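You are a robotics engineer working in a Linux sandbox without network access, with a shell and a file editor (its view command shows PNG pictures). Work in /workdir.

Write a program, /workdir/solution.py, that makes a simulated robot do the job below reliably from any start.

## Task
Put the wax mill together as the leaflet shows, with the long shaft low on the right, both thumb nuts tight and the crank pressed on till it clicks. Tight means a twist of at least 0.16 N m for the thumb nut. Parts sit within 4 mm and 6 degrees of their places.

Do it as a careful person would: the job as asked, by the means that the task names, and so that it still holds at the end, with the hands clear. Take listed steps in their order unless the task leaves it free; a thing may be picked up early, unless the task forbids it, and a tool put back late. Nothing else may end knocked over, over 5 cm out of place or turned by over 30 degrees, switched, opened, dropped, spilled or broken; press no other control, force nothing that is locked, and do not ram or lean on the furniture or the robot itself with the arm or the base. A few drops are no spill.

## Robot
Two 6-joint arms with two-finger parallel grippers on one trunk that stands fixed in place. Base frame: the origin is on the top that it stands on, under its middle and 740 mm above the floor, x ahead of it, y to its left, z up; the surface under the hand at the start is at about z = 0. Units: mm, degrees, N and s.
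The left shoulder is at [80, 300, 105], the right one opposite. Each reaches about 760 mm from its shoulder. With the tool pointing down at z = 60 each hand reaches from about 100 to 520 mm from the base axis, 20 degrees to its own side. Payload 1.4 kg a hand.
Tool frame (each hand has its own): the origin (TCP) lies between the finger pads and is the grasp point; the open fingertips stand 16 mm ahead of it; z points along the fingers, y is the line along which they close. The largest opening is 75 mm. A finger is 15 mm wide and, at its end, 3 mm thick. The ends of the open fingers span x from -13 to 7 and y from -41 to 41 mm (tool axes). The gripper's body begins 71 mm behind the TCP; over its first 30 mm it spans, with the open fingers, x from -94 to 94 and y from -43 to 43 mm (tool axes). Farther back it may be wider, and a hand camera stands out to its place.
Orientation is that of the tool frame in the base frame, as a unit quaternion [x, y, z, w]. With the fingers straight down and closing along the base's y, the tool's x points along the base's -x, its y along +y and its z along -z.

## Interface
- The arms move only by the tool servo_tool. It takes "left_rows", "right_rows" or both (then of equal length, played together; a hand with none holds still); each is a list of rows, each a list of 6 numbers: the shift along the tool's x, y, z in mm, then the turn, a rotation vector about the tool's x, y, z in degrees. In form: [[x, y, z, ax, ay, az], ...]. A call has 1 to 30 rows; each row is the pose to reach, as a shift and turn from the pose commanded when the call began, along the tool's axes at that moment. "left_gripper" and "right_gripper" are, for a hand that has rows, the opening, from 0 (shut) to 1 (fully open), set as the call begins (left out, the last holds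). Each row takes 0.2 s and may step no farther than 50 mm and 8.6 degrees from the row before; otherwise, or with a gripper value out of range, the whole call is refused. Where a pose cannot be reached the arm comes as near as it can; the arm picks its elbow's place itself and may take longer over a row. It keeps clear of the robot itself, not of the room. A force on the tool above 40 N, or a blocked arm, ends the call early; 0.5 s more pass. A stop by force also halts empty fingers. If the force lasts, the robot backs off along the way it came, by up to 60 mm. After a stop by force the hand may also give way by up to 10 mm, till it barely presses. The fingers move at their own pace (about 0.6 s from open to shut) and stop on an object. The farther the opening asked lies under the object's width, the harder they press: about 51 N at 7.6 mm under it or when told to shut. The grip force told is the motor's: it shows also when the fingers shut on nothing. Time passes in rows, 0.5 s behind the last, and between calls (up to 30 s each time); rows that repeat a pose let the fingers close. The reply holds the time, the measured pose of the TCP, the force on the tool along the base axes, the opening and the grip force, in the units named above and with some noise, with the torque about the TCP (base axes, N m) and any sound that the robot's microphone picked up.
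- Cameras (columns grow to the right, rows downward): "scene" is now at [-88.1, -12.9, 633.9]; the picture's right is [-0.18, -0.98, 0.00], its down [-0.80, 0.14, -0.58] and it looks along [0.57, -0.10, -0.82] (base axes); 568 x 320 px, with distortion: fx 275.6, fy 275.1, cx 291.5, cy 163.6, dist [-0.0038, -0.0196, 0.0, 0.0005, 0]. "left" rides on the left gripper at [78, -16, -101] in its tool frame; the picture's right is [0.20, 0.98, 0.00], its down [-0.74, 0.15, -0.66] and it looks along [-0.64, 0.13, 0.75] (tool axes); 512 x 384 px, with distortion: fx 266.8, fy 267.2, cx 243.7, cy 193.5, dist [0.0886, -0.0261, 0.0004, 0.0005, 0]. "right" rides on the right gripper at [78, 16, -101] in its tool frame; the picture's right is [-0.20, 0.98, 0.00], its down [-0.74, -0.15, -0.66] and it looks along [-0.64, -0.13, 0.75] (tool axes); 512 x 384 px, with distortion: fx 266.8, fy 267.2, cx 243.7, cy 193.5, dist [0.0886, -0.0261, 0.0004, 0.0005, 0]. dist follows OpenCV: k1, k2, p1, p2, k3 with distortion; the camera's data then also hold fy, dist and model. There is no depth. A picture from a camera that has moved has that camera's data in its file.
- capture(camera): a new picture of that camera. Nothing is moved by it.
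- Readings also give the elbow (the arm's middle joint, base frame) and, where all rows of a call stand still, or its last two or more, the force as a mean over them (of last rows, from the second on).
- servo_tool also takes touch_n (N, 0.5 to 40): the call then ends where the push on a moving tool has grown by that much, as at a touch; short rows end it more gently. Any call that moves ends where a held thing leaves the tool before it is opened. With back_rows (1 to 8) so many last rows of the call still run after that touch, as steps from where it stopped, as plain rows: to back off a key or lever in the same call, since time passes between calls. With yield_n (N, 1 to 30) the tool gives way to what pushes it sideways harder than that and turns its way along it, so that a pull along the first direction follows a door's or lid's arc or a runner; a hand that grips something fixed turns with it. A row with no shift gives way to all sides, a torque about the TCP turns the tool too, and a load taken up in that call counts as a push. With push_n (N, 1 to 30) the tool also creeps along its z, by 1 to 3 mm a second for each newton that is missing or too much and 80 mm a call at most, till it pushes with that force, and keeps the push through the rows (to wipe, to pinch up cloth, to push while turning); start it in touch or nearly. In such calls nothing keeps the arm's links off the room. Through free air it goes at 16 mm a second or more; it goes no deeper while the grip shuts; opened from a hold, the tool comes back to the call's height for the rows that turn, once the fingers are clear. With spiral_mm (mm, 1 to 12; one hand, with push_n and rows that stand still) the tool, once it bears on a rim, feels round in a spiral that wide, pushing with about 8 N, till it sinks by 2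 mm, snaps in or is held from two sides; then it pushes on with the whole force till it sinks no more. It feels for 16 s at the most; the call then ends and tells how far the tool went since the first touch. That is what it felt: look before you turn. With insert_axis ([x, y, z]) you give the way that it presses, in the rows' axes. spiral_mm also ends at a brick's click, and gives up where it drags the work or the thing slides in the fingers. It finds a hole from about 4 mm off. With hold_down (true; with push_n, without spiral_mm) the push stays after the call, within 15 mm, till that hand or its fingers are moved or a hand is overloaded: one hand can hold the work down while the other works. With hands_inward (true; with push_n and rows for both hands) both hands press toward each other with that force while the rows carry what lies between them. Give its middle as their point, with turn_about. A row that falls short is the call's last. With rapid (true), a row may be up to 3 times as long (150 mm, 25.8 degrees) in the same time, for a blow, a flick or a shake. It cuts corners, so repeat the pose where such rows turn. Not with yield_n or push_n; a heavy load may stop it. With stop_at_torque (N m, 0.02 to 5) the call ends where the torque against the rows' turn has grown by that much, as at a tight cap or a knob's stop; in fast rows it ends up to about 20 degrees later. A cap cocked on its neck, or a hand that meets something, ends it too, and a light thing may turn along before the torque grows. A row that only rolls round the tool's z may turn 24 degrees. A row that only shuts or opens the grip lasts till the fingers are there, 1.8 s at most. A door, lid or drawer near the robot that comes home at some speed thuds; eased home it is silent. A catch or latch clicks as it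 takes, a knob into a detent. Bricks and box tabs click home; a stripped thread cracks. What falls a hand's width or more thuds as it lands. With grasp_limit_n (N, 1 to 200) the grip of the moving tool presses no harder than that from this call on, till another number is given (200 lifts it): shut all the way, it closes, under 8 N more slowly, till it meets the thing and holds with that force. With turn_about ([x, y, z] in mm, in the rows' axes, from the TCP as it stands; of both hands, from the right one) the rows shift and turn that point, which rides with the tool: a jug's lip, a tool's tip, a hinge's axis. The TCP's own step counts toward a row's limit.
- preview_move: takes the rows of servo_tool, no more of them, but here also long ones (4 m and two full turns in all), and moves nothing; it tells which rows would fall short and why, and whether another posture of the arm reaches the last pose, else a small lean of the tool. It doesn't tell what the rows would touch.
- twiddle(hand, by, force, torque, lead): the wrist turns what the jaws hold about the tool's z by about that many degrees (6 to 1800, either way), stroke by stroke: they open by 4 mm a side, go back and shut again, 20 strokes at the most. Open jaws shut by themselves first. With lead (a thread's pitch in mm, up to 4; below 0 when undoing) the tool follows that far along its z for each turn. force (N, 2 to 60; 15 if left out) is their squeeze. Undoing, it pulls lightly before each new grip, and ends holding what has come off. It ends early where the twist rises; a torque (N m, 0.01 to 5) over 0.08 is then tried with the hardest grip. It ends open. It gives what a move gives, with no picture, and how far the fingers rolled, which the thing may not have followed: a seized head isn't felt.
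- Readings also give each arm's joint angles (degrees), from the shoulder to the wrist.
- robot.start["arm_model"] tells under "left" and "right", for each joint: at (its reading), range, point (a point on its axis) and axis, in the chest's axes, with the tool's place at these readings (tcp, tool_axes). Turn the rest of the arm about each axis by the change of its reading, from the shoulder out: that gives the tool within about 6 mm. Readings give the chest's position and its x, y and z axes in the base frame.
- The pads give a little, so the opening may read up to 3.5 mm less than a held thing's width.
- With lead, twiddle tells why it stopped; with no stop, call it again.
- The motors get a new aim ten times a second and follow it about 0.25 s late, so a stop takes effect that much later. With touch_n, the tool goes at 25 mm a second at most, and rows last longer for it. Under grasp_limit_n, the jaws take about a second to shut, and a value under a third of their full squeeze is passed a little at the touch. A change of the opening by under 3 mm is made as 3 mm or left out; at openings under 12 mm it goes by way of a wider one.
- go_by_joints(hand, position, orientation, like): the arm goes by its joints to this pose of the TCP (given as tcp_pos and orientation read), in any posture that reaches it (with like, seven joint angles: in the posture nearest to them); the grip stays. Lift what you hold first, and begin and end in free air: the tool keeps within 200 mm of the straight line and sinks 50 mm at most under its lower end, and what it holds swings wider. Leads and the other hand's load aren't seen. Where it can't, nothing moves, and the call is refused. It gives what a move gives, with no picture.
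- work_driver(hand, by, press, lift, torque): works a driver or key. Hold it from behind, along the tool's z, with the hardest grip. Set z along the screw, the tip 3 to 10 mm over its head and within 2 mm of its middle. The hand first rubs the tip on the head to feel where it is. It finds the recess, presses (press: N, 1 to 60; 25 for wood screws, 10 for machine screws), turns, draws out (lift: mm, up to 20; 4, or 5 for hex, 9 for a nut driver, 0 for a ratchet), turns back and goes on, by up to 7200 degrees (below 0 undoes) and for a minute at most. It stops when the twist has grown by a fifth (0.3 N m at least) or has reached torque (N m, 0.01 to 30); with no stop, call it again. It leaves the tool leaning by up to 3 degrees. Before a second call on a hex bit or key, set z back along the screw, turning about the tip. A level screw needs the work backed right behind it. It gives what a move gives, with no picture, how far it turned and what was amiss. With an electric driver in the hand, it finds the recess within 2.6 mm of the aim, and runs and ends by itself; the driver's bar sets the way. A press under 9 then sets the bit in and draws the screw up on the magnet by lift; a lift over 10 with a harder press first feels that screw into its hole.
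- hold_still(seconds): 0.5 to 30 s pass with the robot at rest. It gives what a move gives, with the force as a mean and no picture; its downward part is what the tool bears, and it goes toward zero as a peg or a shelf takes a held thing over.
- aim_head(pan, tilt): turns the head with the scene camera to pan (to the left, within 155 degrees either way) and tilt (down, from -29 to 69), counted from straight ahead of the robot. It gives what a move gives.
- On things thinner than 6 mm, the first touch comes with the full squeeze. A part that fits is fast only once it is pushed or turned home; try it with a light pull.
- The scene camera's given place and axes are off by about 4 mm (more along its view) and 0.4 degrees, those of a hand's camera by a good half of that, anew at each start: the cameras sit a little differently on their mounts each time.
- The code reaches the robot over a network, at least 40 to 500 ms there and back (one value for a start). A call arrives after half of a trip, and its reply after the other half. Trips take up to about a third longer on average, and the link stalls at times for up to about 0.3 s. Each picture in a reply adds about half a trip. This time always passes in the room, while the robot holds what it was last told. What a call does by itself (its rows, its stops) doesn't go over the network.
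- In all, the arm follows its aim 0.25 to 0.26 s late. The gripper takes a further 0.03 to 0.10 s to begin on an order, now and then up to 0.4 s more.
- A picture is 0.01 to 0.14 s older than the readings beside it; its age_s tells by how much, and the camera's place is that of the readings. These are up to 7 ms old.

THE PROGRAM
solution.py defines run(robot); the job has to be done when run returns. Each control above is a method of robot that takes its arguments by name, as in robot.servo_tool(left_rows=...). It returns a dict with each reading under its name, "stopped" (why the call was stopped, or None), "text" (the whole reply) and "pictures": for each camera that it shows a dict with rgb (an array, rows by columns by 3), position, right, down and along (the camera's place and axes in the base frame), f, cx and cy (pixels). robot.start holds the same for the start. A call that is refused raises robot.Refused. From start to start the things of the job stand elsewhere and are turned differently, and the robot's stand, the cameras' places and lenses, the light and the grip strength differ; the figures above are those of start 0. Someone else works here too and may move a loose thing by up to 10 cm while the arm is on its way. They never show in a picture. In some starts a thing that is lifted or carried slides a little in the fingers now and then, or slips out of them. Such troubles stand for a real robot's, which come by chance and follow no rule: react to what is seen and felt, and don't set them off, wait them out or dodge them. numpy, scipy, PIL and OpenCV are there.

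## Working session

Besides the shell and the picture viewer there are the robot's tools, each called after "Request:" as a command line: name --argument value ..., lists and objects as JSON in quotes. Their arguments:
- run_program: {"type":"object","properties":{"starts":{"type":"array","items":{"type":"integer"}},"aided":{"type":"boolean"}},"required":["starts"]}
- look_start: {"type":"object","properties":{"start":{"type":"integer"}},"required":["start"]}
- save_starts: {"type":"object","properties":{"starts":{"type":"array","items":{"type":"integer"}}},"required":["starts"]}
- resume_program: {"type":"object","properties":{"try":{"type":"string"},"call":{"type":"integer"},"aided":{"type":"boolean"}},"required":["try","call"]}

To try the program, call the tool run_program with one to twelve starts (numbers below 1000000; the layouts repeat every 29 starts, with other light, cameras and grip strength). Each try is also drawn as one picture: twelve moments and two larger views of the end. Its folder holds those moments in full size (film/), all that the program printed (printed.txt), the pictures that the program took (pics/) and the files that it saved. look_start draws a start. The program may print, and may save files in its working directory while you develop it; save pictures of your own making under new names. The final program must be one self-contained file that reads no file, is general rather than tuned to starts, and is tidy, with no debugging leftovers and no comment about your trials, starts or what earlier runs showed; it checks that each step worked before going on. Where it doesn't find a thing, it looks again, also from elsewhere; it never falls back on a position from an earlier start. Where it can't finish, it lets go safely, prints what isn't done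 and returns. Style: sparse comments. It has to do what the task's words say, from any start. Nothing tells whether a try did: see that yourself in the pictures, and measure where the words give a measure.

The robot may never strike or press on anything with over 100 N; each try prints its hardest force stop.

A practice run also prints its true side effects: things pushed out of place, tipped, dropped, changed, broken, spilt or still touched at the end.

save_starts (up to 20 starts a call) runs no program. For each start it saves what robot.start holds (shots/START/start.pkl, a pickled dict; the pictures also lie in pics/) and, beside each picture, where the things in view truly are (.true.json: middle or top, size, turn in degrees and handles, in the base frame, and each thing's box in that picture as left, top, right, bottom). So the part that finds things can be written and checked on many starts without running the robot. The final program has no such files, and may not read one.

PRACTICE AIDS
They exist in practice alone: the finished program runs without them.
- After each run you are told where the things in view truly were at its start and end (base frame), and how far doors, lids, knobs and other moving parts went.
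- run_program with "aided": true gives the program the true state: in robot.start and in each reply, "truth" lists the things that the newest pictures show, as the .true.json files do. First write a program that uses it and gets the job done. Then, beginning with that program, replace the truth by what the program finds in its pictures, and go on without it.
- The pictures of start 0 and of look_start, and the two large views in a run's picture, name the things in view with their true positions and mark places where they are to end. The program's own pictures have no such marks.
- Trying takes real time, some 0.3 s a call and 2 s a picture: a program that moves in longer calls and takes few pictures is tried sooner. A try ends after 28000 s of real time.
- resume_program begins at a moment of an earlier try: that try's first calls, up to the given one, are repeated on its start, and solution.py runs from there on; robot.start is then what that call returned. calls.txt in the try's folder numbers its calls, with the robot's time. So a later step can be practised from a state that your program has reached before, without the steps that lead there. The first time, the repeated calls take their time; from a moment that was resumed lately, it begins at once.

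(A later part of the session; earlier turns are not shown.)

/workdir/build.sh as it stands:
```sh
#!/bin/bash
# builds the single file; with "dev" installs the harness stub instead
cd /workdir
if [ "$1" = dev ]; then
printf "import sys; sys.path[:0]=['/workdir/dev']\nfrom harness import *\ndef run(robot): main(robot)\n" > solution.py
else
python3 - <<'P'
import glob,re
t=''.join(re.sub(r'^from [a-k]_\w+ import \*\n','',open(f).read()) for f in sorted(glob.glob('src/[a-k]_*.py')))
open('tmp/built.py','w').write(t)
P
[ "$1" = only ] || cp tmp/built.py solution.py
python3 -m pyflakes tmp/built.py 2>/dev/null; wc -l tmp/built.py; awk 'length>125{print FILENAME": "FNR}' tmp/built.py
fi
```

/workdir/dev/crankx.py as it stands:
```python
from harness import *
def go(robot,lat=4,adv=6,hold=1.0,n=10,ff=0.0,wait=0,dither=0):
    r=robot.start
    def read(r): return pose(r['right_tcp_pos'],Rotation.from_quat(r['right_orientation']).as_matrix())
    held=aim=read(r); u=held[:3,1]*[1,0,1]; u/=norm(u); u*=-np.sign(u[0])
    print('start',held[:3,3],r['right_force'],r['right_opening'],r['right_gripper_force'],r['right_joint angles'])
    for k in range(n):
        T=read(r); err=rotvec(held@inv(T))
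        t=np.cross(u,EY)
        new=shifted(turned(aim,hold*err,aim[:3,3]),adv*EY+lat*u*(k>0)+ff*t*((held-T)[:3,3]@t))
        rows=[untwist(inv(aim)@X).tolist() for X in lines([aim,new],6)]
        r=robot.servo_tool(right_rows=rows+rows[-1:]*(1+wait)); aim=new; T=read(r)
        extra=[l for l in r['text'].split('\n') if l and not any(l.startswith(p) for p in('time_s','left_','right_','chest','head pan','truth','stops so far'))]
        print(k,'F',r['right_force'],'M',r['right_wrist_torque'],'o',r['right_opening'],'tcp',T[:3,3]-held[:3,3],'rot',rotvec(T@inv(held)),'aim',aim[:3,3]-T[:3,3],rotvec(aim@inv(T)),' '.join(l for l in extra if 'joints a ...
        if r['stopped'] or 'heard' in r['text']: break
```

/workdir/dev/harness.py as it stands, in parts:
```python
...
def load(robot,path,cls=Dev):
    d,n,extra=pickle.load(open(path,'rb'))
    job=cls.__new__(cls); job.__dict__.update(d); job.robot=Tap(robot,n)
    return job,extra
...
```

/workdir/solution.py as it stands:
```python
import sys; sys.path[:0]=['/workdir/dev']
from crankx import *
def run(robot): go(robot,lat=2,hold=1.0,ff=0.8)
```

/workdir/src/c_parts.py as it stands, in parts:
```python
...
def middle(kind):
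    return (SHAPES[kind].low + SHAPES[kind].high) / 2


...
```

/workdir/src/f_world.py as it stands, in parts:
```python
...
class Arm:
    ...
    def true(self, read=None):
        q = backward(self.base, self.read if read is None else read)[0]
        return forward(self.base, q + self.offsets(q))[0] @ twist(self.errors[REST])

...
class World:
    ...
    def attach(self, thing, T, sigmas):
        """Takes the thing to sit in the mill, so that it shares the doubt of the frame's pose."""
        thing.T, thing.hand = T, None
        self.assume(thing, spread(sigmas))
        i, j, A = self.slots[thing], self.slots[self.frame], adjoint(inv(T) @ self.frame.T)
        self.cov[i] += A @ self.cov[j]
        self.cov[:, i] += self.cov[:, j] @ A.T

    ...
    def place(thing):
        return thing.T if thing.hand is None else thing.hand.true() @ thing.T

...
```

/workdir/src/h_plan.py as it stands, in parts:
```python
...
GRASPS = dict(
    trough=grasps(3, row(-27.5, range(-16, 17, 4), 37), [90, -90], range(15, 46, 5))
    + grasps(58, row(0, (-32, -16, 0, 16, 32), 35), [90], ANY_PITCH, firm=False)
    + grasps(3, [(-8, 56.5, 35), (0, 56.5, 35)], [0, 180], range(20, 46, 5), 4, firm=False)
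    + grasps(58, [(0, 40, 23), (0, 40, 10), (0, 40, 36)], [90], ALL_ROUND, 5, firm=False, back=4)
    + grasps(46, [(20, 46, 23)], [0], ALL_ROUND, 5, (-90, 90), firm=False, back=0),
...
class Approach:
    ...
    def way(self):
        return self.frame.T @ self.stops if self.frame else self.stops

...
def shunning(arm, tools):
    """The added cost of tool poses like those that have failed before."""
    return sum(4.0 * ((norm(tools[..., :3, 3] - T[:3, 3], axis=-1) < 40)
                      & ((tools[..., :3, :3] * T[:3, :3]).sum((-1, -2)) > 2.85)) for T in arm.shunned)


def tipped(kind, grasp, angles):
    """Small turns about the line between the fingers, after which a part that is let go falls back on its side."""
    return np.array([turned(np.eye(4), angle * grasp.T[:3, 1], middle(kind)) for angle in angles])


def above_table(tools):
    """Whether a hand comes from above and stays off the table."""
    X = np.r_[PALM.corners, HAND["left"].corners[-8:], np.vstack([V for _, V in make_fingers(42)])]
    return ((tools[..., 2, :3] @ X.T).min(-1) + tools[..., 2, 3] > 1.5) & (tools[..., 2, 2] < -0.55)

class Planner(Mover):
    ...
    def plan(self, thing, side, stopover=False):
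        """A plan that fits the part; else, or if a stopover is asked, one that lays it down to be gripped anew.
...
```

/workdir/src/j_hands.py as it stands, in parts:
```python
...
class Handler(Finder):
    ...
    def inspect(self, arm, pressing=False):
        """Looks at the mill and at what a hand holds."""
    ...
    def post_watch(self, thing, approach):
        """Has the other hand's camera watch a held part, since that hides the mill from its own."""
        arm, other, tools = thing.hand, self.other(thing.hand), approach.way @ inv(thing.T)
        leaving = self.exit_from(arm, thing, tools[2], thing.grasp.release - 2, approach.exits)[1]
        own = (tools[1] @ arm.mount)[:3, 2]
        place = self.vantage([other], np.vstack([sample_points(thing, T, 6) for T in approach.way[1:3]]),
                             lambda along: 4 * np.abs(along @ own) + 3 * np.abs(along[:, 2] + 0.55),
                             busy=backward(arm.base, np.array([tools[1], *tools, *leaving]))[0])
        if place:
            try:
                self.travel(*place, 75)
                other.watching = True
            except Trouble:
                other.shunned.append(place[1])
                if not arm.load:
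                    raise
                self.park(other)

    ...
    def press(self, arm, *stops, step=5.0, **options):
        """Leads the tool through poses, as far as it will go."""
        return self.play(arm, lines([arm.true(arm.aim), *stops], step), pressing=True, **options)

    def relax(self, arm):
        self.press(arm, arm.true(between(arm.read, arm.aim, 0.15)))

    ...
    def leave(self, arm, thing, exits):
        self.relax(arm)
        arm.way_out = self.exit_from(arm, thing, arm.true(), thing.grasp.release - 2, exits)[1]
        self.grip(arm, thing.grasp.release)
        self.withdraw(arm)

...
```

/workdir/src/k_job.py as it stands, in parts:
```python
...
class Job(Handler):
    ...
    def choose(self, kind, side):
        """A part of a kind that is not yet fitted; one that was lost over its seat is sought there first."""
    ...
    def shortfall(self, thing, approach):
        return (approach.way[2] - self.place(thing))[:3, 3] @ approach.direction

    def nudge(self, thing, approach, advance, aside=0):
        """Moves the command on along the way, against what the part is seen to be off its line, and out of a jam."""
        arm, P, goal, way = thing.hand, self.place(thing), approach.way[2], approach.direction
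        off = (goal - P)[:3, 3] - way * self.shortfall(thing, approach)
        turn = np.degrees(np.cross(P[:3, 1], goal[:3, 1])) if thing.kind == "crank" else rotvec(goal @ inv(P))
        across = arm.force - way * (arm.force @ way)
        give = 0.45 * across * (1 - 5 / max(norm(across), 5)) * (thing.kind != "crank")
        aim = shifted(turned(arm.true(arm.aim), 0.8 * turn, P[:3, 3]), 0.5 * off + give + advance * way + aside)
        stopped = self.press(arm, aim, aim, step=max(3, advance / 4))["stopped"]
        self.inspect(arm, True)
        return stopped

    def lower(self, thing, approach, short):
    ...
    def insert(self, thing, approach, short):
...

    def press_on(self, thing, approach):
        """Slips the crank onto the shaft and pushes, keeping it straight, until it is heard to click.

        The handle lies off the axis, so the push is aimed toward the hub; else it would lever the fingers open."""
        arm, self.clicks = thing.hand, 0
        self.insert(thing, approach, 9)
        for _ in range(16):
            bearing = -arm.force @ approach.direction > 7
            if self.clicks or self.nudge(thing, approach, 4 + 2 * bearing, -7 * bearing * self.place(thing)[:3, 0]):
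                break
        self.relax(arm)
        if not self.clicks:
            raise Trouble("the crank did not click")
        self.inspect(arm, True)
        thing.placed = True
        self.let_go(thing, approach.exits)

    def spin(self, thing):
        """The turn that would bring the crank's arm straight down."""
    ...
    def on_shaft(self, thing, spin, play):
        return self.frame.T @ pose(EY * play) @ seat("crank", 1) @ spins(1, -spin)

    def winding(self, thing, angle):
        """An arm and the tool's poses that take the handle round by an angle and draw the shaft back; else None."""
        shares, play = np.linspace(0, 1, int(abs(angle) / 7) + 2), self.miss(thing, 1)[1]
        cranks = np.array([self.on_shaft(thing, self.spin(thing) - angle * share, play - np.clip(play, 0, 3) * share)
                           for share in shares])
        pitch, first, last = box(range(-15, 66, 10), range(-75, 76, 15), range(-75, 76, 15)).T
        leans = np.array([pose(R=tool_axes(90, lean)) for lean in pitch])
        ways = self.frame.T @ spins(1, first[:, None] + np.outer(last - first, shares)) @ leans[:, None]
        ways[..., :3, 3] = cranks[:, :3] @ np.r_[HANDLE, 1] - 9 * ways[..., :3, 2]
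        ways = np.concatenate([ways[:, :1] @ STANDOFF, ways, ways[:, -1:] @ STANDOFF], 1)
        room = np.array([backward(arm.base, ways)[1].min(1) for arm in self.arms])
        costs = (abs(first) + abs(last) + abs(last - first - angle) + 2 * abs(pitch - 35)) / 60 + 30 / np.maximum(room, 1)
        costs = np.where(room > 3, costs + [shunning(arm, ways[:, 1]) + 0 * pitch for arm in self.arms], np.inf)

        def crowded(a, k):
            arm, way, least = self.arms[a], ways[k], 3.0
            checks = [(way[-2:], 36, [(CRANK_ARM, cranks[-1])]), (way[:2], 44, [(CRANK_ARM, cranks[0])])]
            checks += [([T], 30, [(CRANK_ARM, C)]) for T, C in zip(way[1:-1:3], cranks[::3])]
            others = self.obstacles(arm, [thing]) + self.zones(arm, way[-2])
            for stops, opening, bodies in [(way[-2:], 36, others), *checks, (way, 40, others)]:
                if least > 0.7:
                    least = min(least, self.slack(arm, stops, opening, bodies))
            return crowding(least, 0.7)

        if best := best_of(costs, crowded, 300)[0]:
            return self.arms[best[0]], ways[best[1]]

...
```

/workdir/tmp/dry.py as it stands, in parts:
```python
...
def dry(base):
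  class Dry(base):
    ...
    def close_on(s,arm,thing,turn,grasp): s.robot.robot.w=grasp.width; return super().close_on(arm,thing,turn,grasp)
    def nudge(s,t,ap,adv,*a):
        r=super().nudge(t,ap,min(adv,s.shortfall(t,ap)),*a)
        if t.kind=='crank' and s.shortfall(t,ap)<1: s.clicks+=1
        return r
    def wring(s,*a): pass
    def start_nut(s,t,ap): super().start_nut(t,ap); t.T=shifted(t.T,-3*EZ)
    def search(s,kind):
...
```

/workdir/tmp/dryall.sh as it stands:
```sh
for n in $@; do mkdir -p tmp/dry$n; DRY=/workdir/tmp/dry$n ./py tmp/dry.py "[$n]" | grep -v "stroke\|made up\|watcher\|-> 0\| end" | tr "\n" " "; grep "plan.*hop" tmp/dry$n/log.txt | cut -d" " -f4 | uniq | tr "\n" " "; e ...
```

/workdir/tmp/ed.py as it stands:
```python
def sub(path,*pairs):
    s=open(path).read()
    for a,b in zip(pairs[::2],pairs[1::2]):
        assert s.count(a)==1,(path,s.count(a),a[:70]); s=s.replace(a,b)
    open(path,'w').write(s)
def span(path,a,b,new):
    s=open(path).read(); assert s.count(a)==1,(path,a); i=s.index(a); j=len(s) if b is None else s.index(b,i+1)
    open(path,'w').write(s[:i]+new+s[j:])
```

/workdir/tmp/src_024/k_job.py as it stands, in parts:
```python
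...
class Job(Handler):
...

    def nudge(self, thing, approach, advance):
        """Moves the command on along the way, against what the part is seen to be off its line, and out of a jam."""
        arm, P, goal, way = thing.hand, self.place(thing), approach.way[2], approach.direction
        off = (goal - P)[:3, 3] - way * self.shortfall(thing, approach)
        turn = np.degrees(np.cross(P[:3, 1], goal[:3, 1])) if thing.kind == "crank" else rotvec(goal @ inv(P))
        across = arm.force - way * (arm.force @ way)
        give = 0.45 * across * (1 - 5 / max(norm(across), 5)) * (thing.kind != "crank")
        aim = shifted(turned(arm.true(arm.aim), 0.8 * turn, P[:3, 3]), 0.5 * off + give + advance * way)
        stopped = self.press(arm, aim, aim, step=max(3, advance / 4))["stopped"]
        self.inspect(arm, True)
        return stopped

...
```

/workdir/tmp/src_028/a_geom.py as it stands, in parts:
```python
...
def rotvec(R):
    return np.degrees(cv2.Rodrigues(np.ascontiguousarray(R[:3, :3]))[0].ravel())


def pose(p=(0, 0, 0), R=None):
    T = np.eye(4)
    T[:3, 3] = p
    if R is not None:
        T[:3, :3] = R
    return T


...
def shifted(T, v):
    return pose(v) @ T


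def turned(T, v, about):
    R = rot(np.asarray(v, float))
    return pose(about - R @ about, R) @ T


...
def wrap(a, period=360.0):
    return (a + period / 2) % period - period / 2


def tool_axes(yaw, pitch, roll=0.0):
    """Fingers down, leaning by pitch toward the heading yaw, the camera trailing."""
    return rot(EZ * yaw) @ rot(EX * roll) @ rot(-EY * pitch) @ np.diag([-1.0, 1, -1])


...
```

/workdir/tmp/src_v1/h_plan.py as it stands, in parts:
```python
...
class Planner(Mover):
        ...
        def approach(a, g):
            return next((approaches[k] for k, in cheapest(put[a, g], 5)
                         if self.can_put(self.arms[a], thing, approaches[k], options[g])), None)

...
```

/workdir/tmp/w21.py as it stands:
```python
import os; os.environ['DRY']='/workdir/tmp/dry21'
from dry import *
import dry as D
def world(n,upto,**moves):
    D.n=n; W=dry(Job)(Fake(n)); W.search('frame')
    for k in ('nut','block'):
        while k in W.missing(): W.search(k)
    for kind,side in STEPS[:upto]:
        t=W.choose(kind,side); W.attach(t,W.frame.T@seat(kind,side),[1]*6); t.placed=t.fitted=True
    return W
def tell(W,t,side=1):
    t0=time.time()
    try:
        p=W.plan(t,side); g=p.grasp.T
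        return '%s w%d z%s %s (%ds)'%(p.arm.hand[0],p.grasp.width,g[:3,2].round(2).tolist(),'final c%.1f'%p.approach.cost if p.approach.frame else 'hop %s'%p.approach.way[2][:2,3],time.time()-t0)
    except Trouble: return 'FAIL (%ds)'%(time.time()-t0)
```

```bash
cd /workdir; cat > tmp/e.py <<'E'
from ed import *
span('src/k_job.py',"    def press_on(self","        self.relax(arm)\n        if not self.clicks",'''    def press_on(self, thing, approach):
        """Slips the crank onto the shaft and pushes until it is heard to click.

        The command makes up for the give of the soft wrist. The handle lies off the axis, so the push is aimed
        toward the hub; else it would lever the fingers open."""
        arm, upright, self.clicks = thing.hand, thing.hand.true(), 0
        self.insert(thing, approach, 9)
        start, (outward, _, around) = arm.true(), self.place(thing)[:3, :3].T
        for _ in range(16):
            if self.clicks:
                break
            tool, aim, bearing = arm.true(), arm.true(arm.aim), -arm.force @ approach.direction > 7
            shift = (5 + bearing) * approach.direction - 3.5 * bearing * outward
            shift += 0.8 * around * ((start - tool)[:3, 3] @ around)
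            aim = shifted(turned(aim, rotvec(upright @ inv(tool)), aim[:3, 3]), shift)
            if self.press(arm, aim, aim, step=6)["stopped"]:
                break
''')
sub('src/k_job.py',"def nudge(self, thing, approach, advance, aside=0):","def nudge(self, thing, approach, advance):",
"0.5 * off + give + advance * way + aside)","0.5 * off + give + advance * way)",
"""        stopped = self.press(arm, aim, aim, step=max(3, advance / 4))["stopped"]
        self.inspect(arm, True)
        return stopped
""","""        self.press(arm, aim, aim, step=max(3, advance / 4))
        self.inspect(arm, True)
""")
sub('src/j_hands.py',"""        own = (tools[1] @ arm.mount)[:3, 2]
""","""        pushing = [shifted(tools[2], 50 * approach.direction - 20 * approach.way[2][:3, 0])] * (thing.kind == "crank")
        own = (tools[1] @ arm.mount)[:3, 2]
""","np.array([tools[1], *tools, *leaving])","np.array([tools[1], *tools, *pushing, *leaving])")
sub('src/h_plan.py','''    """Small turns about the line between the fingers, after which a part that is let go falls back on its side."""
    return np.array([turned(np.eye(4), angle * grasp.T[:3, 1], middle(kind)) for angle in angles])
''','''    """Small turns about the line between the fingers, after which a part that is let go falls back on its side.

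    A crank that has rolled in the fingers is also turned back about its handle."""
    x, y, z = closing = grasp.T[:3, 1]
    roll = wrap(np.degrees(np.arctan2(z, x)), 180) * (kind == "crank" and abs(y) < 0.7)
    back = turned(np.eye(4), EY * (roll - np.clip(roll, -25, 25)), HANDLE_X * EX)
    return np.array([back @ turned(np.eye(4), angle * closing, middle(kind)) for angle in angles])
''')
E
./py tmp/e.py
cat > tmp/e.py <<'E'
from ed import *
sub('tmp/dry.py',"""    def nudge(s,t,ap,adv,*a):
        r=super().nudge(t,ap,min(adv,s.shortfall(t,ap)),*a)
        if t.kind=='crank' and s.shortfall(t,ap)<1: s.clicks+=1
        return r
""","""    def nudge(s,t,ap,adv,*a):
        r=super().nudge(t,ap,min(adv,s.shortfall(t,ap)),*a)
        if t.kind=='crank' and s.shortfall(t,ap)<1: s.clicks+=1
        return r
    def look_from_afar(s,t): return True
""")
E
cat > tmp/t.py <<'E'
from w21 import *
W=world(21,9); t=W.choose('crank',1); p=W.plan(t,1)
for spin in range(-180,180,20):
    W.attach(t,W.on_shaft(t,spin,0),[.7]*6); t.placed=True
    out=[]
    for angle in (spin, spin / 2, spin - 360 * np.sign(spin)):
        f=W.winding(t,angle); out.append(f and (f[0].hand[0],f[1][1][:3,2].round(1).tolist()))
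    print(spin,out,flush=True)
g=GRASPS['crank'][0]
for r in (-50,40):
    G=dataclasses.replace(g,T=turned(g.T,EY*r,HANDLE_X*EX)); print(G.T[:3,1].round(2),(tipped('crank',G,[0])[0]@G.T)[:3,1].round(2))
E
./py tmp/t.py; grep "held crank" tmp/dry21/log.txt | tail -2;  ./py - <<'E'
import pickle,sys,os; os.environ['DRY']='1'; sys.path[:0]=['/workdir/dev']
from harness import *
d,n,ex=pickle.load(open('/workdir/tmp/dry21/ck_at_crank1.pkl','rb')); print(inv(d['things'][0].T)[0,0]); a=ex['approach']; print(rotvec(a.stops[2]),a.cost)
E
```

```text
-180 [None, None, None]
-160 [None, None, None]
-140 [None, None, None]
-120 [None, None, None]
-100 [None, None, None]
-80 [None, None, None]
-60 [None, None, None]
-40 [None, None, None]
-20 [None, None, None]
0 [None, None, None]
20 [None, None, None]
40 [None, None, None]
60 [None, None, None]
80 [None, None, None]
100 [None, None, None]
120 [None, None, None]
140 [None, None, None]
160 [None, None, None]
[-0.4  0.  -0.9] [-0.9  0.  -0.4]
[-0.9  0.   0.4] [-0.9  0.   0.4]
[326 481s] held crank at [ -0.  -93.5  90. ] miss [ 0.  0. -0.] TRUE 
[329 482s] held crank at [ -0.  -93.5  90. ] miss [ 0.  0. -0.] TRUE Traceback (most recent call last):
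  File "<stdin>", line 3, in <module>
FileNotFoundError: [Errno 2] No such file or directory: '/workdir/tmp/dry21/ck_at_crank1.pkl'
```

```bash
cd /workdir; cat > tmp/e.py <<'E'
from ed import *
sub('src/k_job.py',"""        pitch, first, last = box(range(-15, 66, 10), range(-75, 76, 15), range(-75, 76, 15)).T
        leans = np.array([pose(R=tool_axes(90, lean)) for lean in pitch])
""","""        flip, pitch, first, last = np.array(list(itertools.product(
            (1, -1), range(-15, 66, 10), range(-75, 76, 15), range(-75, 76, 15))), float).T
        leans = np.array([pose(R=tool_axes(90 * f, lean * f)) for f, lean in zip(flip, pitch)])
""","""costs + [shunning(arm, ways[:, 1]) + 0 * pitch for arm in self.arms], np.inf)""","""costs + [shunning(arm, ways[:, 1]) - 2 * flip for arm in self.arms], np.inf)""")
E
./py tmp/e.py; time ./py tmp/t.py
```

```text
-180 [('r', [0.3, 0.7, -0.7]), ('r', [0.3, 0.7, -0.7]), ('r', [0.3, 0.9, -0.5])]
-160 [('r', [0.3, 0.7, -0.7]), ('r', [0.3, 0.7, -0.7]), ('r', [0.3, 0.9, -0.5])]
-140 [('r', [0.3, 0.7, -0.7]), ('r', [0.3, 0.7, -0.7]), ('r', [0.3, 0.9, -0.5])]
-120 [('r', [0.3, 0.7, -0.7]), ('r', [0.3, 0.4, -0.9]), ('r', [0.2, 0.8, -0.6])]
-100 [('r', [0.3, 0.7, -0.7]), ('r', [0.3, 0.4, -0.9]), ('r', [0.2, 0.8, -0.6])]
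-80 [('r', [0.2, 0.5, -0.8]), ('r', [0.3, 0.4, -0.9]), ('r', [0.2, 0.8, -0.6])]
-60 [('r', [0.2, 0.5, -0.8]), ('r', [0.2, 0.5, -0.8]), ('r', [0.2, 0.8, -0.6])]
-40 [('r', [0.2, 0.5, -0.8]), ('r', [0.2, 0.5, -0.8]), ('r', [0.2, 0.8, -0.6])]
-20 [('r', [0.2, 0.5, -0.8]), ('r', [0.2, 0.5, -0.8]), ('r', [0.2, 0.8, -0.6])]
0 [('r', [0.0, 0.6, -0.8]), ('r', [0.0, 0.6, -0.8]), ('r', [0.0, 0.6, -0.8])]
20 [('r', [0.2, 0.8, -0.6]), ('r', [0.0, 0.6, -0.8]), ('r', [0.2, 0.8, -0.6])]
40 [('r', [0.2, 0.8, -0.6]), ('r', [0.2, 0.8, -0.6]), ('r', [0.2, 0.8, -0.6])]
60 [('r', [0.2, 0.8, -0.6]), ('r', [0.2, 0.8, -0.6]), ('r', [0.2, 0.8, -0.6])]
80 [('r', [0.2, 0.8, -0.6]), ('r', [0.2, 0.8, -0.6]), ('r', [0.2, 0.8, -0.6])]
100 [('r', [0.2, 0.8, -0.6]), ('r', [0.2, 0.8, -0.6]), ('r', [0.2, 0.8, -0.6])]
120 [('r', [0.2, 0.8, -0.6]), ('r', [0.2, 0.8, -0.6]), ('r', [0.3, 0.7, -0.7])]
140 [('r', [0.2, 0.8, -0.6]), ('r', [0.2, 0.8, -0.6]), ('r', [0.3, 0.7, -0.7])]
160 [('r', [0.3, 0.9, -0.5]), ('r', [0.3, 0.7, -0.7]), ('r', [0.3, 0.7, -0.7])]
[-0.4  0.  -0.9] [-0.9  0.  -0.4]
[-0.9  0.   0.4] [-0.9  0.   0.4]
real	0m45.921s
user	0m44.876s
sys	0m0.674s
```

```bash
cd /workdir; (bash tmp/dryall.sh 21 0 | cut -c1-300) & (bash tmp/dryall.sh 9 7 | cut -c1-300); wait; grep -h "wind" tmp/dry{21,0,9,7}/log.txt | cut -c1-120; ./build.sh; wc -l solution.py; ./py -c "
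import importlib.util,sys
s=importlib.util.spec_from_file_location('s','/workdir/solution.py'); m=importlib.util.module_from_spec(s); sys.modules['s']=m; s.loader.exec_module(m); print('ok',m.run)"; rm -rf tmp/src_034; cp -r src tmp/src_034; cp solution.py tmp/fallback_034.py
```

```text
start 9 42 s board 
start 7 31 s block 
start 21 57 s trough bridge crank 
start 0 23 s 
[334 486s] wind right spin 100 18 z [0.15, 0.75, -0.64] [0.02, 0.62, -0.78]
[305 427s] wind right spin 100 18 z [0.18, 0.71, -0.68] [0.0, 0.71, -0.71]
[311 455s] wind right spin 140 23 z [0.35, 0.71, -0.61] [0.0, 0.71, -0.71]
[319 469s] wind right spin 140 23 z [0.35, 0.71, -0.61] [0.0, 0.71, -0.71]
2329 tmp/built.py
2329 solution.py
ok <function run at 0x7f1dc6ce45e0>
```

Request:
run_program --starts '[1036,1023,1032,1024,1022,1015,1018,1020,1025,1027,1029,1031]'

```text
start 1036: the program ran to its end; ended at 1366 s after 637 calls; force stops 0; side effects: none; picture: runs/034_start1036/film.png
truly, at the start (base frame, mm): copper trough middle [414.0, 88.0, 23.0], turned 37.0 degrees; long shaft roller middle [101.0, 66.0, 30.0], turned 135.0 degrees; short shaft roller middle [154.0, 140.0, 30.0], turned -45.0 degrees; bearing block middle [110.0, -50.0, 15.0], turned -31.0 degrees; bearing block middle [435.0, -455.0, 15.0], turned 136.0 degrees; bridge plate middle [705.0, -346.0, 14.0], turned 79.0 degrees; feed board middle [449.0, -215.0, 6.0], turned 64.0 degrees; thumb nut middle [301.0, -398.0, 9.0], turned -37.0 degrees; thumb nut middle [522.0, -396.0, 9.0], turned 149.0 degrees; mill crank middle [570.0, -277.0, 13.0], turned 41.0 degrees; leaflet middle [733.0, -36.0, 133.0], turned -48.0 degrees
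truly, at the end (base frame, mm): copper trough middle [351.0, -72.0, 35.0], turned 135.0 degrees; long shaft roller middle [362.0, -82.0, 90.0], turned -135.0 degrees; short shaft roller middle [352.0, -72.0, 134.0], turned 45.0 degrees; bearing block middle [302.0, -22.0, 157.0], turned -45.0 degrees; bearing block middle [402.0, -122.0, 157.0], turned 135.0 degrees; bridge plate middle [353.0, -72.0, 186.0], turned 135.0 degrees; feed board middle [305.0, -120.0, 108.0], turned -45.0 degrees; thumb nut middle [385.0, -139.0, 189.0], turned 19.0 degrees; thumb nut middle [319.0, -5.0, 189.0], turned -179.0 degrees; mill crank middle [445.0, -164.0, 61.0], turned 45.0 degrees
The mill is assembled.

start 1023: the program ran to its end; ended at 1080 s after 616 calls; force stops 0; side effects: none; picture: runs/034_start1023/film.png
truly, at the start (base frame, mm): copper trough middle [644.0, 99.0, 23.0], turned -145.0 degrees; long shaft roller middle [268.0, 325.0, 30.0], turned 90.0 degrees; short shaft roller middle [358.0, 340.0, 30.0], turned -90.0 degrees; bearing block middle [195.0, 124.0, 15.0], turned 34.0 degrees; bearing block middle [135.0, 28.0, 15.0], turned 158.0 degrees; bridge plate middle [431.0, -399.0, 14.0], turned -137.0 degrees; feed board middle [466.0, -78.0, 6.0], turned -102.0 degrees; thumb nut middle [285.0, -335.0, 9.0], turned 60.0 degrees; thumb nut middle [156.0, -445.0, 9.0], turned 23.0 degrees; mill crank middle [377.0, -245.0, 13.0], turned -20.0 degrees; leaflet middle [662.0, -235.0, 133.0], turned -88.0 degrees
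truly, at the end (base frame, mm): copper trough middle [348.0, 50.0, 35.0], turned -90.0 degrees; long shaft roller middle [348.0, 36.0, 90.0], turned -180.0 degrees; short shaft roller middle [348.0, 51.0, 134.0], turned 0.0 degrees; bearing block middle [348.0, -21.0, 157.0], turned 90.0 degrees; bridge plate middle [349.0, 51.0, 186.0], turned -90.0 degrees; feed board middle [280.0, 50.0, 108.0], turned -90.0 degrees; thumb nut middle [372.0, 121.0, 189.0], turned 130.0 degrees; thumb nut middle [324.0, -21.0, 189.0], turned 35.0 degrees; mill crank middle [348.0, -80.0, 61.0], turned 180.0 degrees
The mill is assembled.

start 1032: the program ran to its end; ended at 1052 s after 610 calls; force stops 0; side effects: none; picture: runs/034_start1032/film.png
truly, at the start (base frame, mm): copper trough middle [448.0, -26.0, 23.0], turned -164.0 degrees; long shaft roller middle [218.0, 175.0, 30.0], turned 90.0 degrees; short shaft roller middle [308.0, 190.0, 30.0], turned -90.0 degrees; bearing block middle [89.0, -117.0, 15.0], turned 91.0 degrees; bearing block middle [60.0, -566.0, 15.0], turned -36.0 degrees; bridge plate middle [419.0, -396.0, 14.0], turned -90.0 degrees; feed board middle [426.0, -207.0, 6.0], turned -89.0 degrees; thumb nut middle [47.0, -492.0, 9.0], turned -87.0 degrees; mill crank middle [272.0, -328.0, 13.0], turned -37.0 degrees; leaflet middle [603.0, -329.0, 133.0], turned -85.0 degrees
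truly, at the end (base frame, mm): copper trough middle [297.0, -99.0, 35.0], turned 90.0 degrees; long shaft roller middle [298.0, -114.0, 90.0], turned -180.0 degrees; short shaft roller middle [298.0, -100.0, 134.0], turned 0.0 degrees; bearing block middle [298.0, -29.0, 157.0], turned 90.0 degrees; bearing block middle [298.0, -171.0, 157.0], turned 90.0 degrees; bridge plate middle [297.0, -101.0, 186.0], turned -90.0 degrees; feed board middle [231.0, -100.0, 108.0], turned -90.0 degrees; thumb nut middle [322.0, -29.0, 189.0], turned 143.0 degrees; thumb nut middle [274.0, -171.0, 189.0], turned 6.0 degrees; mill crank middle [296.0, -231.0, 61.0], turned 180.0 degrees; leaflet middle [603.0, -329.0, 133.0], turned -85.0 degrees
Trying again: the nut slipped out of the fingers.
The mill is assembled.

start 1024: the program ran to its end; ended at 1110 s after 560 calls; force stops 0; side effects: none; picture: runs/034_start1024/film.png
truly, at the start (base frame, mm): copper trough middle [510.0, 120.0, 23.0], turned -29.0 degrees; long shaft roller middle [268.0, 225.0, 30.0], turned 90.0 degrees; short shaft roller middle [358.0, 240.0, 30.0], turned -90.0 degrees; bearing block middle [134.0, -179.0, 15.0], turned 162.0 degrees; bearing block middle [416.0, -220.0, 15.0], turned 72.0 degrees; bridge plate middle [418.0, -538.0, 14.0], turned -141.0 degrees; feed board middle [536.0, -27.0, 6.0], turned -15.0 degrees; thumb nut middle [357.0, -408.0, 9.0], turned -84.0 degrees; thumb nut middle [156.0, -447.0, 9.0], turned 12.0 degrees; mill crank middle [366.0, -316.0, 13.0], turned -9.0 degrees; leaflet middle [666.0, -338.0, 133.0], turned -92.0 degrees
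truly, at the end (base frame, mm): copper trough middle [347.0, -50.0, 35.0], turned -90.0 degrees; long shaft roller middle [348.0, -65.0, 90.0], turned -180.0 degrees; short shaft roller middle [348.0, -51.0, 134.0], turned 0.0 degrees; bearing block middle [348.0, 21.0, 157.0], turned -90.0 degrees; bearing block middle [348.0, -121.0, 157.0], turned 90.0 degrees; bridge plate middle [349.0, -50.0, 186.0], turned -90.0 degrees; feed board middle [281.0, -49.0, 108.0], turned 90.0 degrees; thumb nut middle [372.0, 21.0, 189.0], turned -53.0 degrees; thumb nut middle [324.0, -121.0, 189.0], turned 19.0 degrees; mill crank middle [348.0, -182.0, 61.0], turned 38.0 degrees
The mill is assembled.

start 1022: the program ran to its end; ended at 1131 s after 639 calls; force stops 0; side effects: none; picture: runs/034_start1022/film.png
truly, at the start (base frame, mm): copper trough middle [471.0, 348.0, 23.0], turned -3.0 degrees; long shaft roller middle [268.0, 325.0, 30.0], turned 90.0 degrees; short shaft roller middle [358.0, 340.0, 30.0], turned -90.0 degrees; bearing block middle [459.0, -8.0, 15.0], turned 73.0 degrees; bearing block middle [384.0, -283.0, 15.0], turned 91.0 degrees; bridge plate middle [490.0, -188.0, 14.0], turned -84.0 degrees; feed board middle [554.0, 130.0, 6.0], turned -21.0 degrees; thumb nut middle [299.0, -267.0, 9.0], turned -166.0 degrees; mill crank middle [259.0, -162.0, 13.0], turned 23.0 degrees; leaflet middle [658.0, -254.0, 133.0], turned -89.0 degrees
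truly, at the end (base frame, mm): long shaft roller middle [348.0, 36.0, 90.0], turned -180.0 degrees; short shaft roller middle [348.0, 50.0, 134.0], turned 0.0 degrees; bearing block middle [348.0, -21.0, 156.0], turned 90.0 degrees; bridge plate middle [347.0, 50.0, 185.0], turned -90.0 degrees; feed board middle [280.0, 50.0, 108.0], turned -90.0 degrees; thumb nut middle [372.0, 121.0, 189.0], turned -137.0 degrees; thumb nut middle [324.0, -21.0, 189.0], turned -109.0 degrees; mill crank middle [346.0, -81.0, 61.0], turned 180.0 degrees
The mill is assembled.

start 1015: the program ran to its end; ended at 1785 s after 1001 calls; force stops 7, the hardest at 46 N; side effects: none; picture: runs/034_start1015/film.png
truly, at the start (base frame, mm): copper trough middle [485.0, 151.0, 23.0], turned 81.0 degrees; long shaft roller middle [268.0, 225.0, 30.0], turned 90.0 degrees; short shaft roller middle [358.0, 240.0, 30.0], turned -90.0 degrees; bearing block middle [258.0, -195.0, 15.0], turned -16.0 degrees; bearing block middle [189.0, 30.0, 15.0], turned 56.0 degrees; bridge plate middle [447.0, -315.0, 14.0], turned 89.0 degrees; feed board middle [451.0, -98.0, 6.0], turned -106.0 degrees; thumb nut middle [344.0, -466.0, 9.0], turned -66.0 degrees; mill crank middle [311.0, -293.0, 13.0], turned -27.0 degrees; leaflet middle [634.0, -271.0, 133.0], turned -95.0 degrees
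truly, at the end (base frame, mm): long shaft roller middle [348.0, -35.0, 90.0], turned -180.0 degrees; short shaft roller middle [348.0, -49.0, 134.0], turned 180.0 degrees; bearing block middle [348.0, -121.0, 157.0], turned -90.0 degrees; bridge plate middle [347.0, -49.0, 186.0], turned 90.0 degrees; feed board middle [280.0, -51.0, 108.0], turned -90.0 degrees; thumb nut middle [372.0, 21.0, 189.0], turned -20.0 degrees; thumb nut middle [324.0, -121.0, 189.0], turned -65.0 degrees; mill crank middle [383.0, -279.0, 13.0], turned -91.0 degrees; leaflet middle [634.0, -271.0, 133.0], turned -95.0 degrees
Trying again: the long has slid in the fingers.
Trying again: the long has slid in the fingers.
Trying again: the crank slipped out of the fingers.
Trying again: the crank did not click.
Trying again: the crank did not click.
Trying again: the crank did not click.
Trying again: the crank did not click.
Trying again: the crank did not click.
Trying again: the crank did not click.
Trying again: the crank did not click.
Trying again: the crank slipped out of the fingers.
Trying again: the crank did not click.
Not done: crank

start 1018: the program ran to its end; ended at 1202 s after 600 calls; force stops 0; side effects: none; picture: runs/034_start1018/film.png
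truly, at the start (base frame, mm): copper trough middle [492.0, 251.0, 23.0], turned 75.0 degrees; long shaft roller middle [268.0, 225.0, 30.0], turned 90.0 degrees; short shaft roller middle [358.0, 240.0, 30.0], turned -90.0 degrees; bearing block middle [381.0, -185.0, 15.0], turned 69.0 degrees; bearing block middle [328.0, -411.0, 15.0], turned -141.0 degrees; bridge plate middle [170.0, -144.0, 14.0], turned 88.0 degrees; feed board middle [527.0, -36.0, 6.0], turned -149.0 degrees; thumb nut middle [160.0, -480.0, 9.0], turned -176.0 degrees; mill crank middle [374.0, -288.0, 13.0], turned 39.0 degrees; leaflet middle [624.0, -404.0, 133.0], turned -97.0 degrees
truly, at the end (base frame, mm): long shaft roller middle [348.0, -65.0, 90.0], turned 180.0 degrees; short shaft roller middle [348.0, -51.0, 134.0], turned 0.0 degrees; bearing block middle [348.0, -121.0, 157.0], turned -90.0 degrees; bridge plate middle [348.0, -51.0, 186.0], turned 90.0 degrees; feed board middle [281.0, -51.0, 108.0], turned -90.0 degrees; thumb nut middle [372.0, 21.0, 189.0], turned -47.0 degrees; thumb nut middle [324.0, -121.0, 189.0], turned -79.0 degrees; mill crank middle [347.0, -181.0, 61.0], turned 179.0 degrees; leaflet middle [624.0, -404.0, 133.0], turned -97.0 degrees
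The mill is assembled.

start 1020: the program ran to its end; ended at 1342 s after 625 calls; force stops 0; side effects: none; picture: runs/034_start1020/film.png
truly, at the start (base frame, mm): copper trough middle [508.0, 269.0, 23.0], turned 20.0 degrees; long shaft roller middle [268.0, 325.0, 30.0], turned 90.0 degrees; short shaft roller middle [358.0, 340.0, 30.0], turned -90.0 degrees; bearing block middle [179.0, -143.0, 15.0], turned -147.0 degrees; bearing block middle [352.0, -87.0, 15.0], turned -50.0 degrees; bridge plate middle [453.0, -223.0, 14.0], turned -91.0 degrees; feed board middle [473.0, 104.0, 6.0], turned -110.0 degrees; thumb nut middle [180.0, -276.0, 9.0], turned -103.0 degrees; thumb nut middle [246.0, -364.0, 9.0], turned 162.0 degrees; mill crank middle [357.0, -265.0, 13.0], turned -3.0 degrees; leaflet middle [652.0, -191.0, 133.0], turned -89.0 degrees
truly, at the end (base frame, mm): copper trough middle [347.0, 50.0, 35.0], turned -90.0 degrees; long shaft roller middle [348.0, 36.0, 90.0], turned -180.0 degrees; short shaft roller middle [348.0, 50.0, 134.0], turned 0.0 degrees; bearing block middle [348.0, -21.0, 157.0], turned -90.0 degrees; bridge plate middle [348.0, 50.0, 186.0], turned -90.0 degrees; feed board middle [281.0, 49.0, 108.0], turned -90.0 degrees; thumb nut middle [372.0, 121.0, 189.0], turned -36.0 degrees; thumb nut middle [324.0, -21.0, 189.0], turned -118.0 degrees; mill crank middle [348.0, -81.0, 61.0], turned 152.0 degrees
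The mill is assembled.

start 1025: the program ran to its end; ended at 1227 s after 652 calls; force stops 0; side effects: none; picture: runs/034_start1025/film.png
truly, at the start (base frame, mm): copper trough middle [463.0, 158.0, 23.0], turned 66.0 degrees; long shaft roller middle [268.0, 325.0, 30.0], turned 90.0 degrees; short shaft roller middle [358.0, 340.0, 30.0], turned -90.0 degrees; bearing block middle [466.0, -18.0, 15.0], turned -35.0 degrees; bearing block middle [420.0, -361.0, 15.0], turned 6.0 degrees; bridge plate middle [429.0, -216.0, 14.0], turned -92.0 degrees; feed board middle [148.0, 19.0, 6.0], turned -50.0 degrees; thumb nut middle [218.0, -314.0, 9.0], turned 130.0 degrees; thumb nut middle [272.0, -375.0, 9.0], turned 90.0 degrees; mill crank middle [258.0, -229.0, 13.0], turned 16.0 degrees; leaflet middle [578.0, -272.0, 133.0], turned -90.0 degrees
truly, at the end (base frame, mm): long shaft roller middle [348.0, 35.0, 90.0], turned -180.0 degrees; short shaft roller middle [348.0, 49.0, 134.0], turned 0.0 degrees; bearing block middle [348.0, -21.0, 157.0], turned 90.0 degrees; bridge plate middle [347.0, 50.0, 186.0], turned -90.0 degrees; feed board middle [280.0, 51.0, 108.0], turned -90.0 degrees; thumb nut middle [324.0, -21.0, 189.0], turned 92.0 degrees; thumb nut middle [372.0, 121.0, 189.0], turned 112.0 degrees; mill crank middle [347.0, -81.0, 61.0], turned 180.0 degrees; leaflet middle [578.0, -272.0, 133.0], turned -90.0 degrees
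Trying again: the nut slipped out of the fingers.
Trying again: the left arm was stopped: stopped in row 1 (left hand): the held thing left the tool; the commanded pose is now the measured one.
The mill is assembled.

start 1027: the program ran to its end; ended at 1625 s after 773 calls; force stops 0; side effects: none; picture: runs/034_start1027/film.png
truly, at the start (base frame, mm): copper trough middle [486.0, 362.0, 23.0], turned 62.0 degrees; long shaft roller middle [218.0, 375.0, 30.0], turned 90.0 degrees; short shaft roller middle [308.0, 390.0, 30.0], turned -90.0 degrees; bearing block middle [185.0, -167.0, 15.0], turned -84.0 degrees; bearing block middle [286.0, -62.0, 15.0], turned 178.0 degrees; bridge plate middle [355.0, -341.0, 14.0], turned 8.0 degrees; feed board middle [471.0, 167.0, 6.0], turned -59.0 degrees; thumb nut middle [-17.0, -154.0, 9.0], turned -135.0 degrees; thumb nut middle [215.0, -330.0, 9.0], turned -28.0 degrees; mill crank middle [160.0, -84.0, 13.0], turned -5.0 degrees; leaflet middle [579.0, -185.0, 133.0], turned -92.0 degrees
truly, at the end (base frame, mm): long shaft roller middle [298.0, 86.0, 90.0], turned -180.0 degrees; short shaft roller middle [298.0, 100.0, 134.0], turned 0.0 degrees; bearing block middle [298.0, 29.0, 157.0], turned -90.0 degrees; bridge plate middle [297.0, 101.0, 186.0], turned 90.0 degrees; feed board middle [230.0, 101.0, 108.0], turned -90.0 degrees; thumb nut middle [274.0, 29.0, 189.0], turned -102.0 degrees; mill crank middle [298.0, -31.0, 61.0], turned 5.0 degrees; leaflet middle [579.0, -185.0, 133.0], turned -92.0 degrees
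Trying again: the nut slipped out of the fingers.
Trying again: the nut slipped out of the fingers.
Trying again: the nut slipped out of the fingers.
Trying again: the nut did not catch the thread.
The mill is assembled.

start 1029: the program ran to its end; ended at 1431 s after 712 calls; force stops 0; side effects: none; picture: runs/034_start1029/film.png
truly, at the start (base frame, mm): copper trough middle [598.0, 338.0, 23.0], turned 32.0 degrees; long shaft roller middle [268.0, 375.0, 30.0], turned 90.0 degrees; short shaft roller middle [358.0, 390.0, 30.0], turned -90.0 degrees; bearing block middle [116.0, 24.0, 15.0], turned 68.0 degrees; bearing block middle [318.0, -101.0, 15.0], turned -148.0 degrees; bridge plate middle [443.0, -239.0, 14.0], turned 100.0 degrees; feed board middle [185.0, 122.0, 6.0], turned -97.0 degrees; thumb nut middle [158.0, -268.0, 9.0], turned 104.0 degrees; thumb nut middle [330.0, -325.0, 9.0], turned 142.0 degrees; mill crank middle [202.0, -161.0, 13.0], turned 10.0 degrees; leaflet middle [625.0, -141.0, 133.0], turned -90.0 degrees
truly, at the end (base frame, mm): copper trough middle [347.0, 100.0, 35.0], turned -90.0 degrees; long shaft roller middle [348.0, 85.0, 90.0], turned -180.0 degrees; short shaft roller middle [348.0, 99.0, 134.0], turned 0.0 degrees; bearing block middle [348.0, 29.0, 157.0], turned 90.0 degrees; bridge plate middle [347.0, 99.0, 186.0], turned 90.0 degrees; feed board middle [281.0, 101.0, 108.0], turned -90.0 degrees; thumb nut middle [372.0, 171.0, 189.0], turned 137.0 degrees; thumb nut middle [324.0, 29.0, 189.0], turned 143.0 degrees; mill crank middle [347.0, -32.0, 61.0], turned 180.0 degrees
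Trying again: the bridge has slid in the fingers.
The mill is assembled.

start 1031: the program ran to its end; ended at 1165 s after 579 calls; force stops 0; side effects: none; picture: runs/034_start1031/film.png
truly, at the start (base frame, mm): copper trough middle [420.0, 74.0, 23.0], turned -78.0 degrees; long shaft roller middle [218.0, 175.0, 30.0], turned 90.0 degrees; short shaft roller middle [308.0, 190.0, 30.0], turned -90.0 degrees; bearing block middle [225.0, -261.0, 15.0], turned 166.0 degrees; bearing block middle [306.0, -316.0, 15.0], turned -80.0 degrees; bridge plate middle [407.0, -396.0, 14.0], turned -113.0 degrees; feed board middle [432.0, -159.0, 6.0], turned -88.0 degrees; thumb nut middle [-7.0, -446.0, 9.0], turned 126.0 degrees; thumb nut middle [152.0, -508.0, 9.0], turned 19.0 degrees; mill crank middle [195.0, -363.0, 13.0], turned 8.0 degrees; leaflet middle [617.0, -409.0, 133.0], turned -89.0 degrees
truly, at the end (base frame, mm): copper trough middle [297.0, -100.0, 35.0], turned -90.0 degrees; long shaft roller middle [298.0, -115.0, 90.0], turned -180.0 degrees; short shaft roller middle [298.0, -101.0, 134.0], turned 0.0 degrees; bearing block middle [298.0, -171.0, 157.0], turned -90.0 degrees; bridge plate middle [297.0, -101.0, 186.0], turned -90.0 degrees; feed board middle [231.0, -100.0, 108.0], turned -90.0 degrees; thumb nut middle [322.0, -29.0, 189.0], turned -27.0 degrees; thumb nut middle [274.0, -171.0, 189.0], turned 48.0 degrees; mill crank middle [297.0, -231.0, 61.0], turned 180.0 degrees; leaflet middle [617.0, -409.0, 133.0], turned -89.0 degrees
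The mill is assembled.
```

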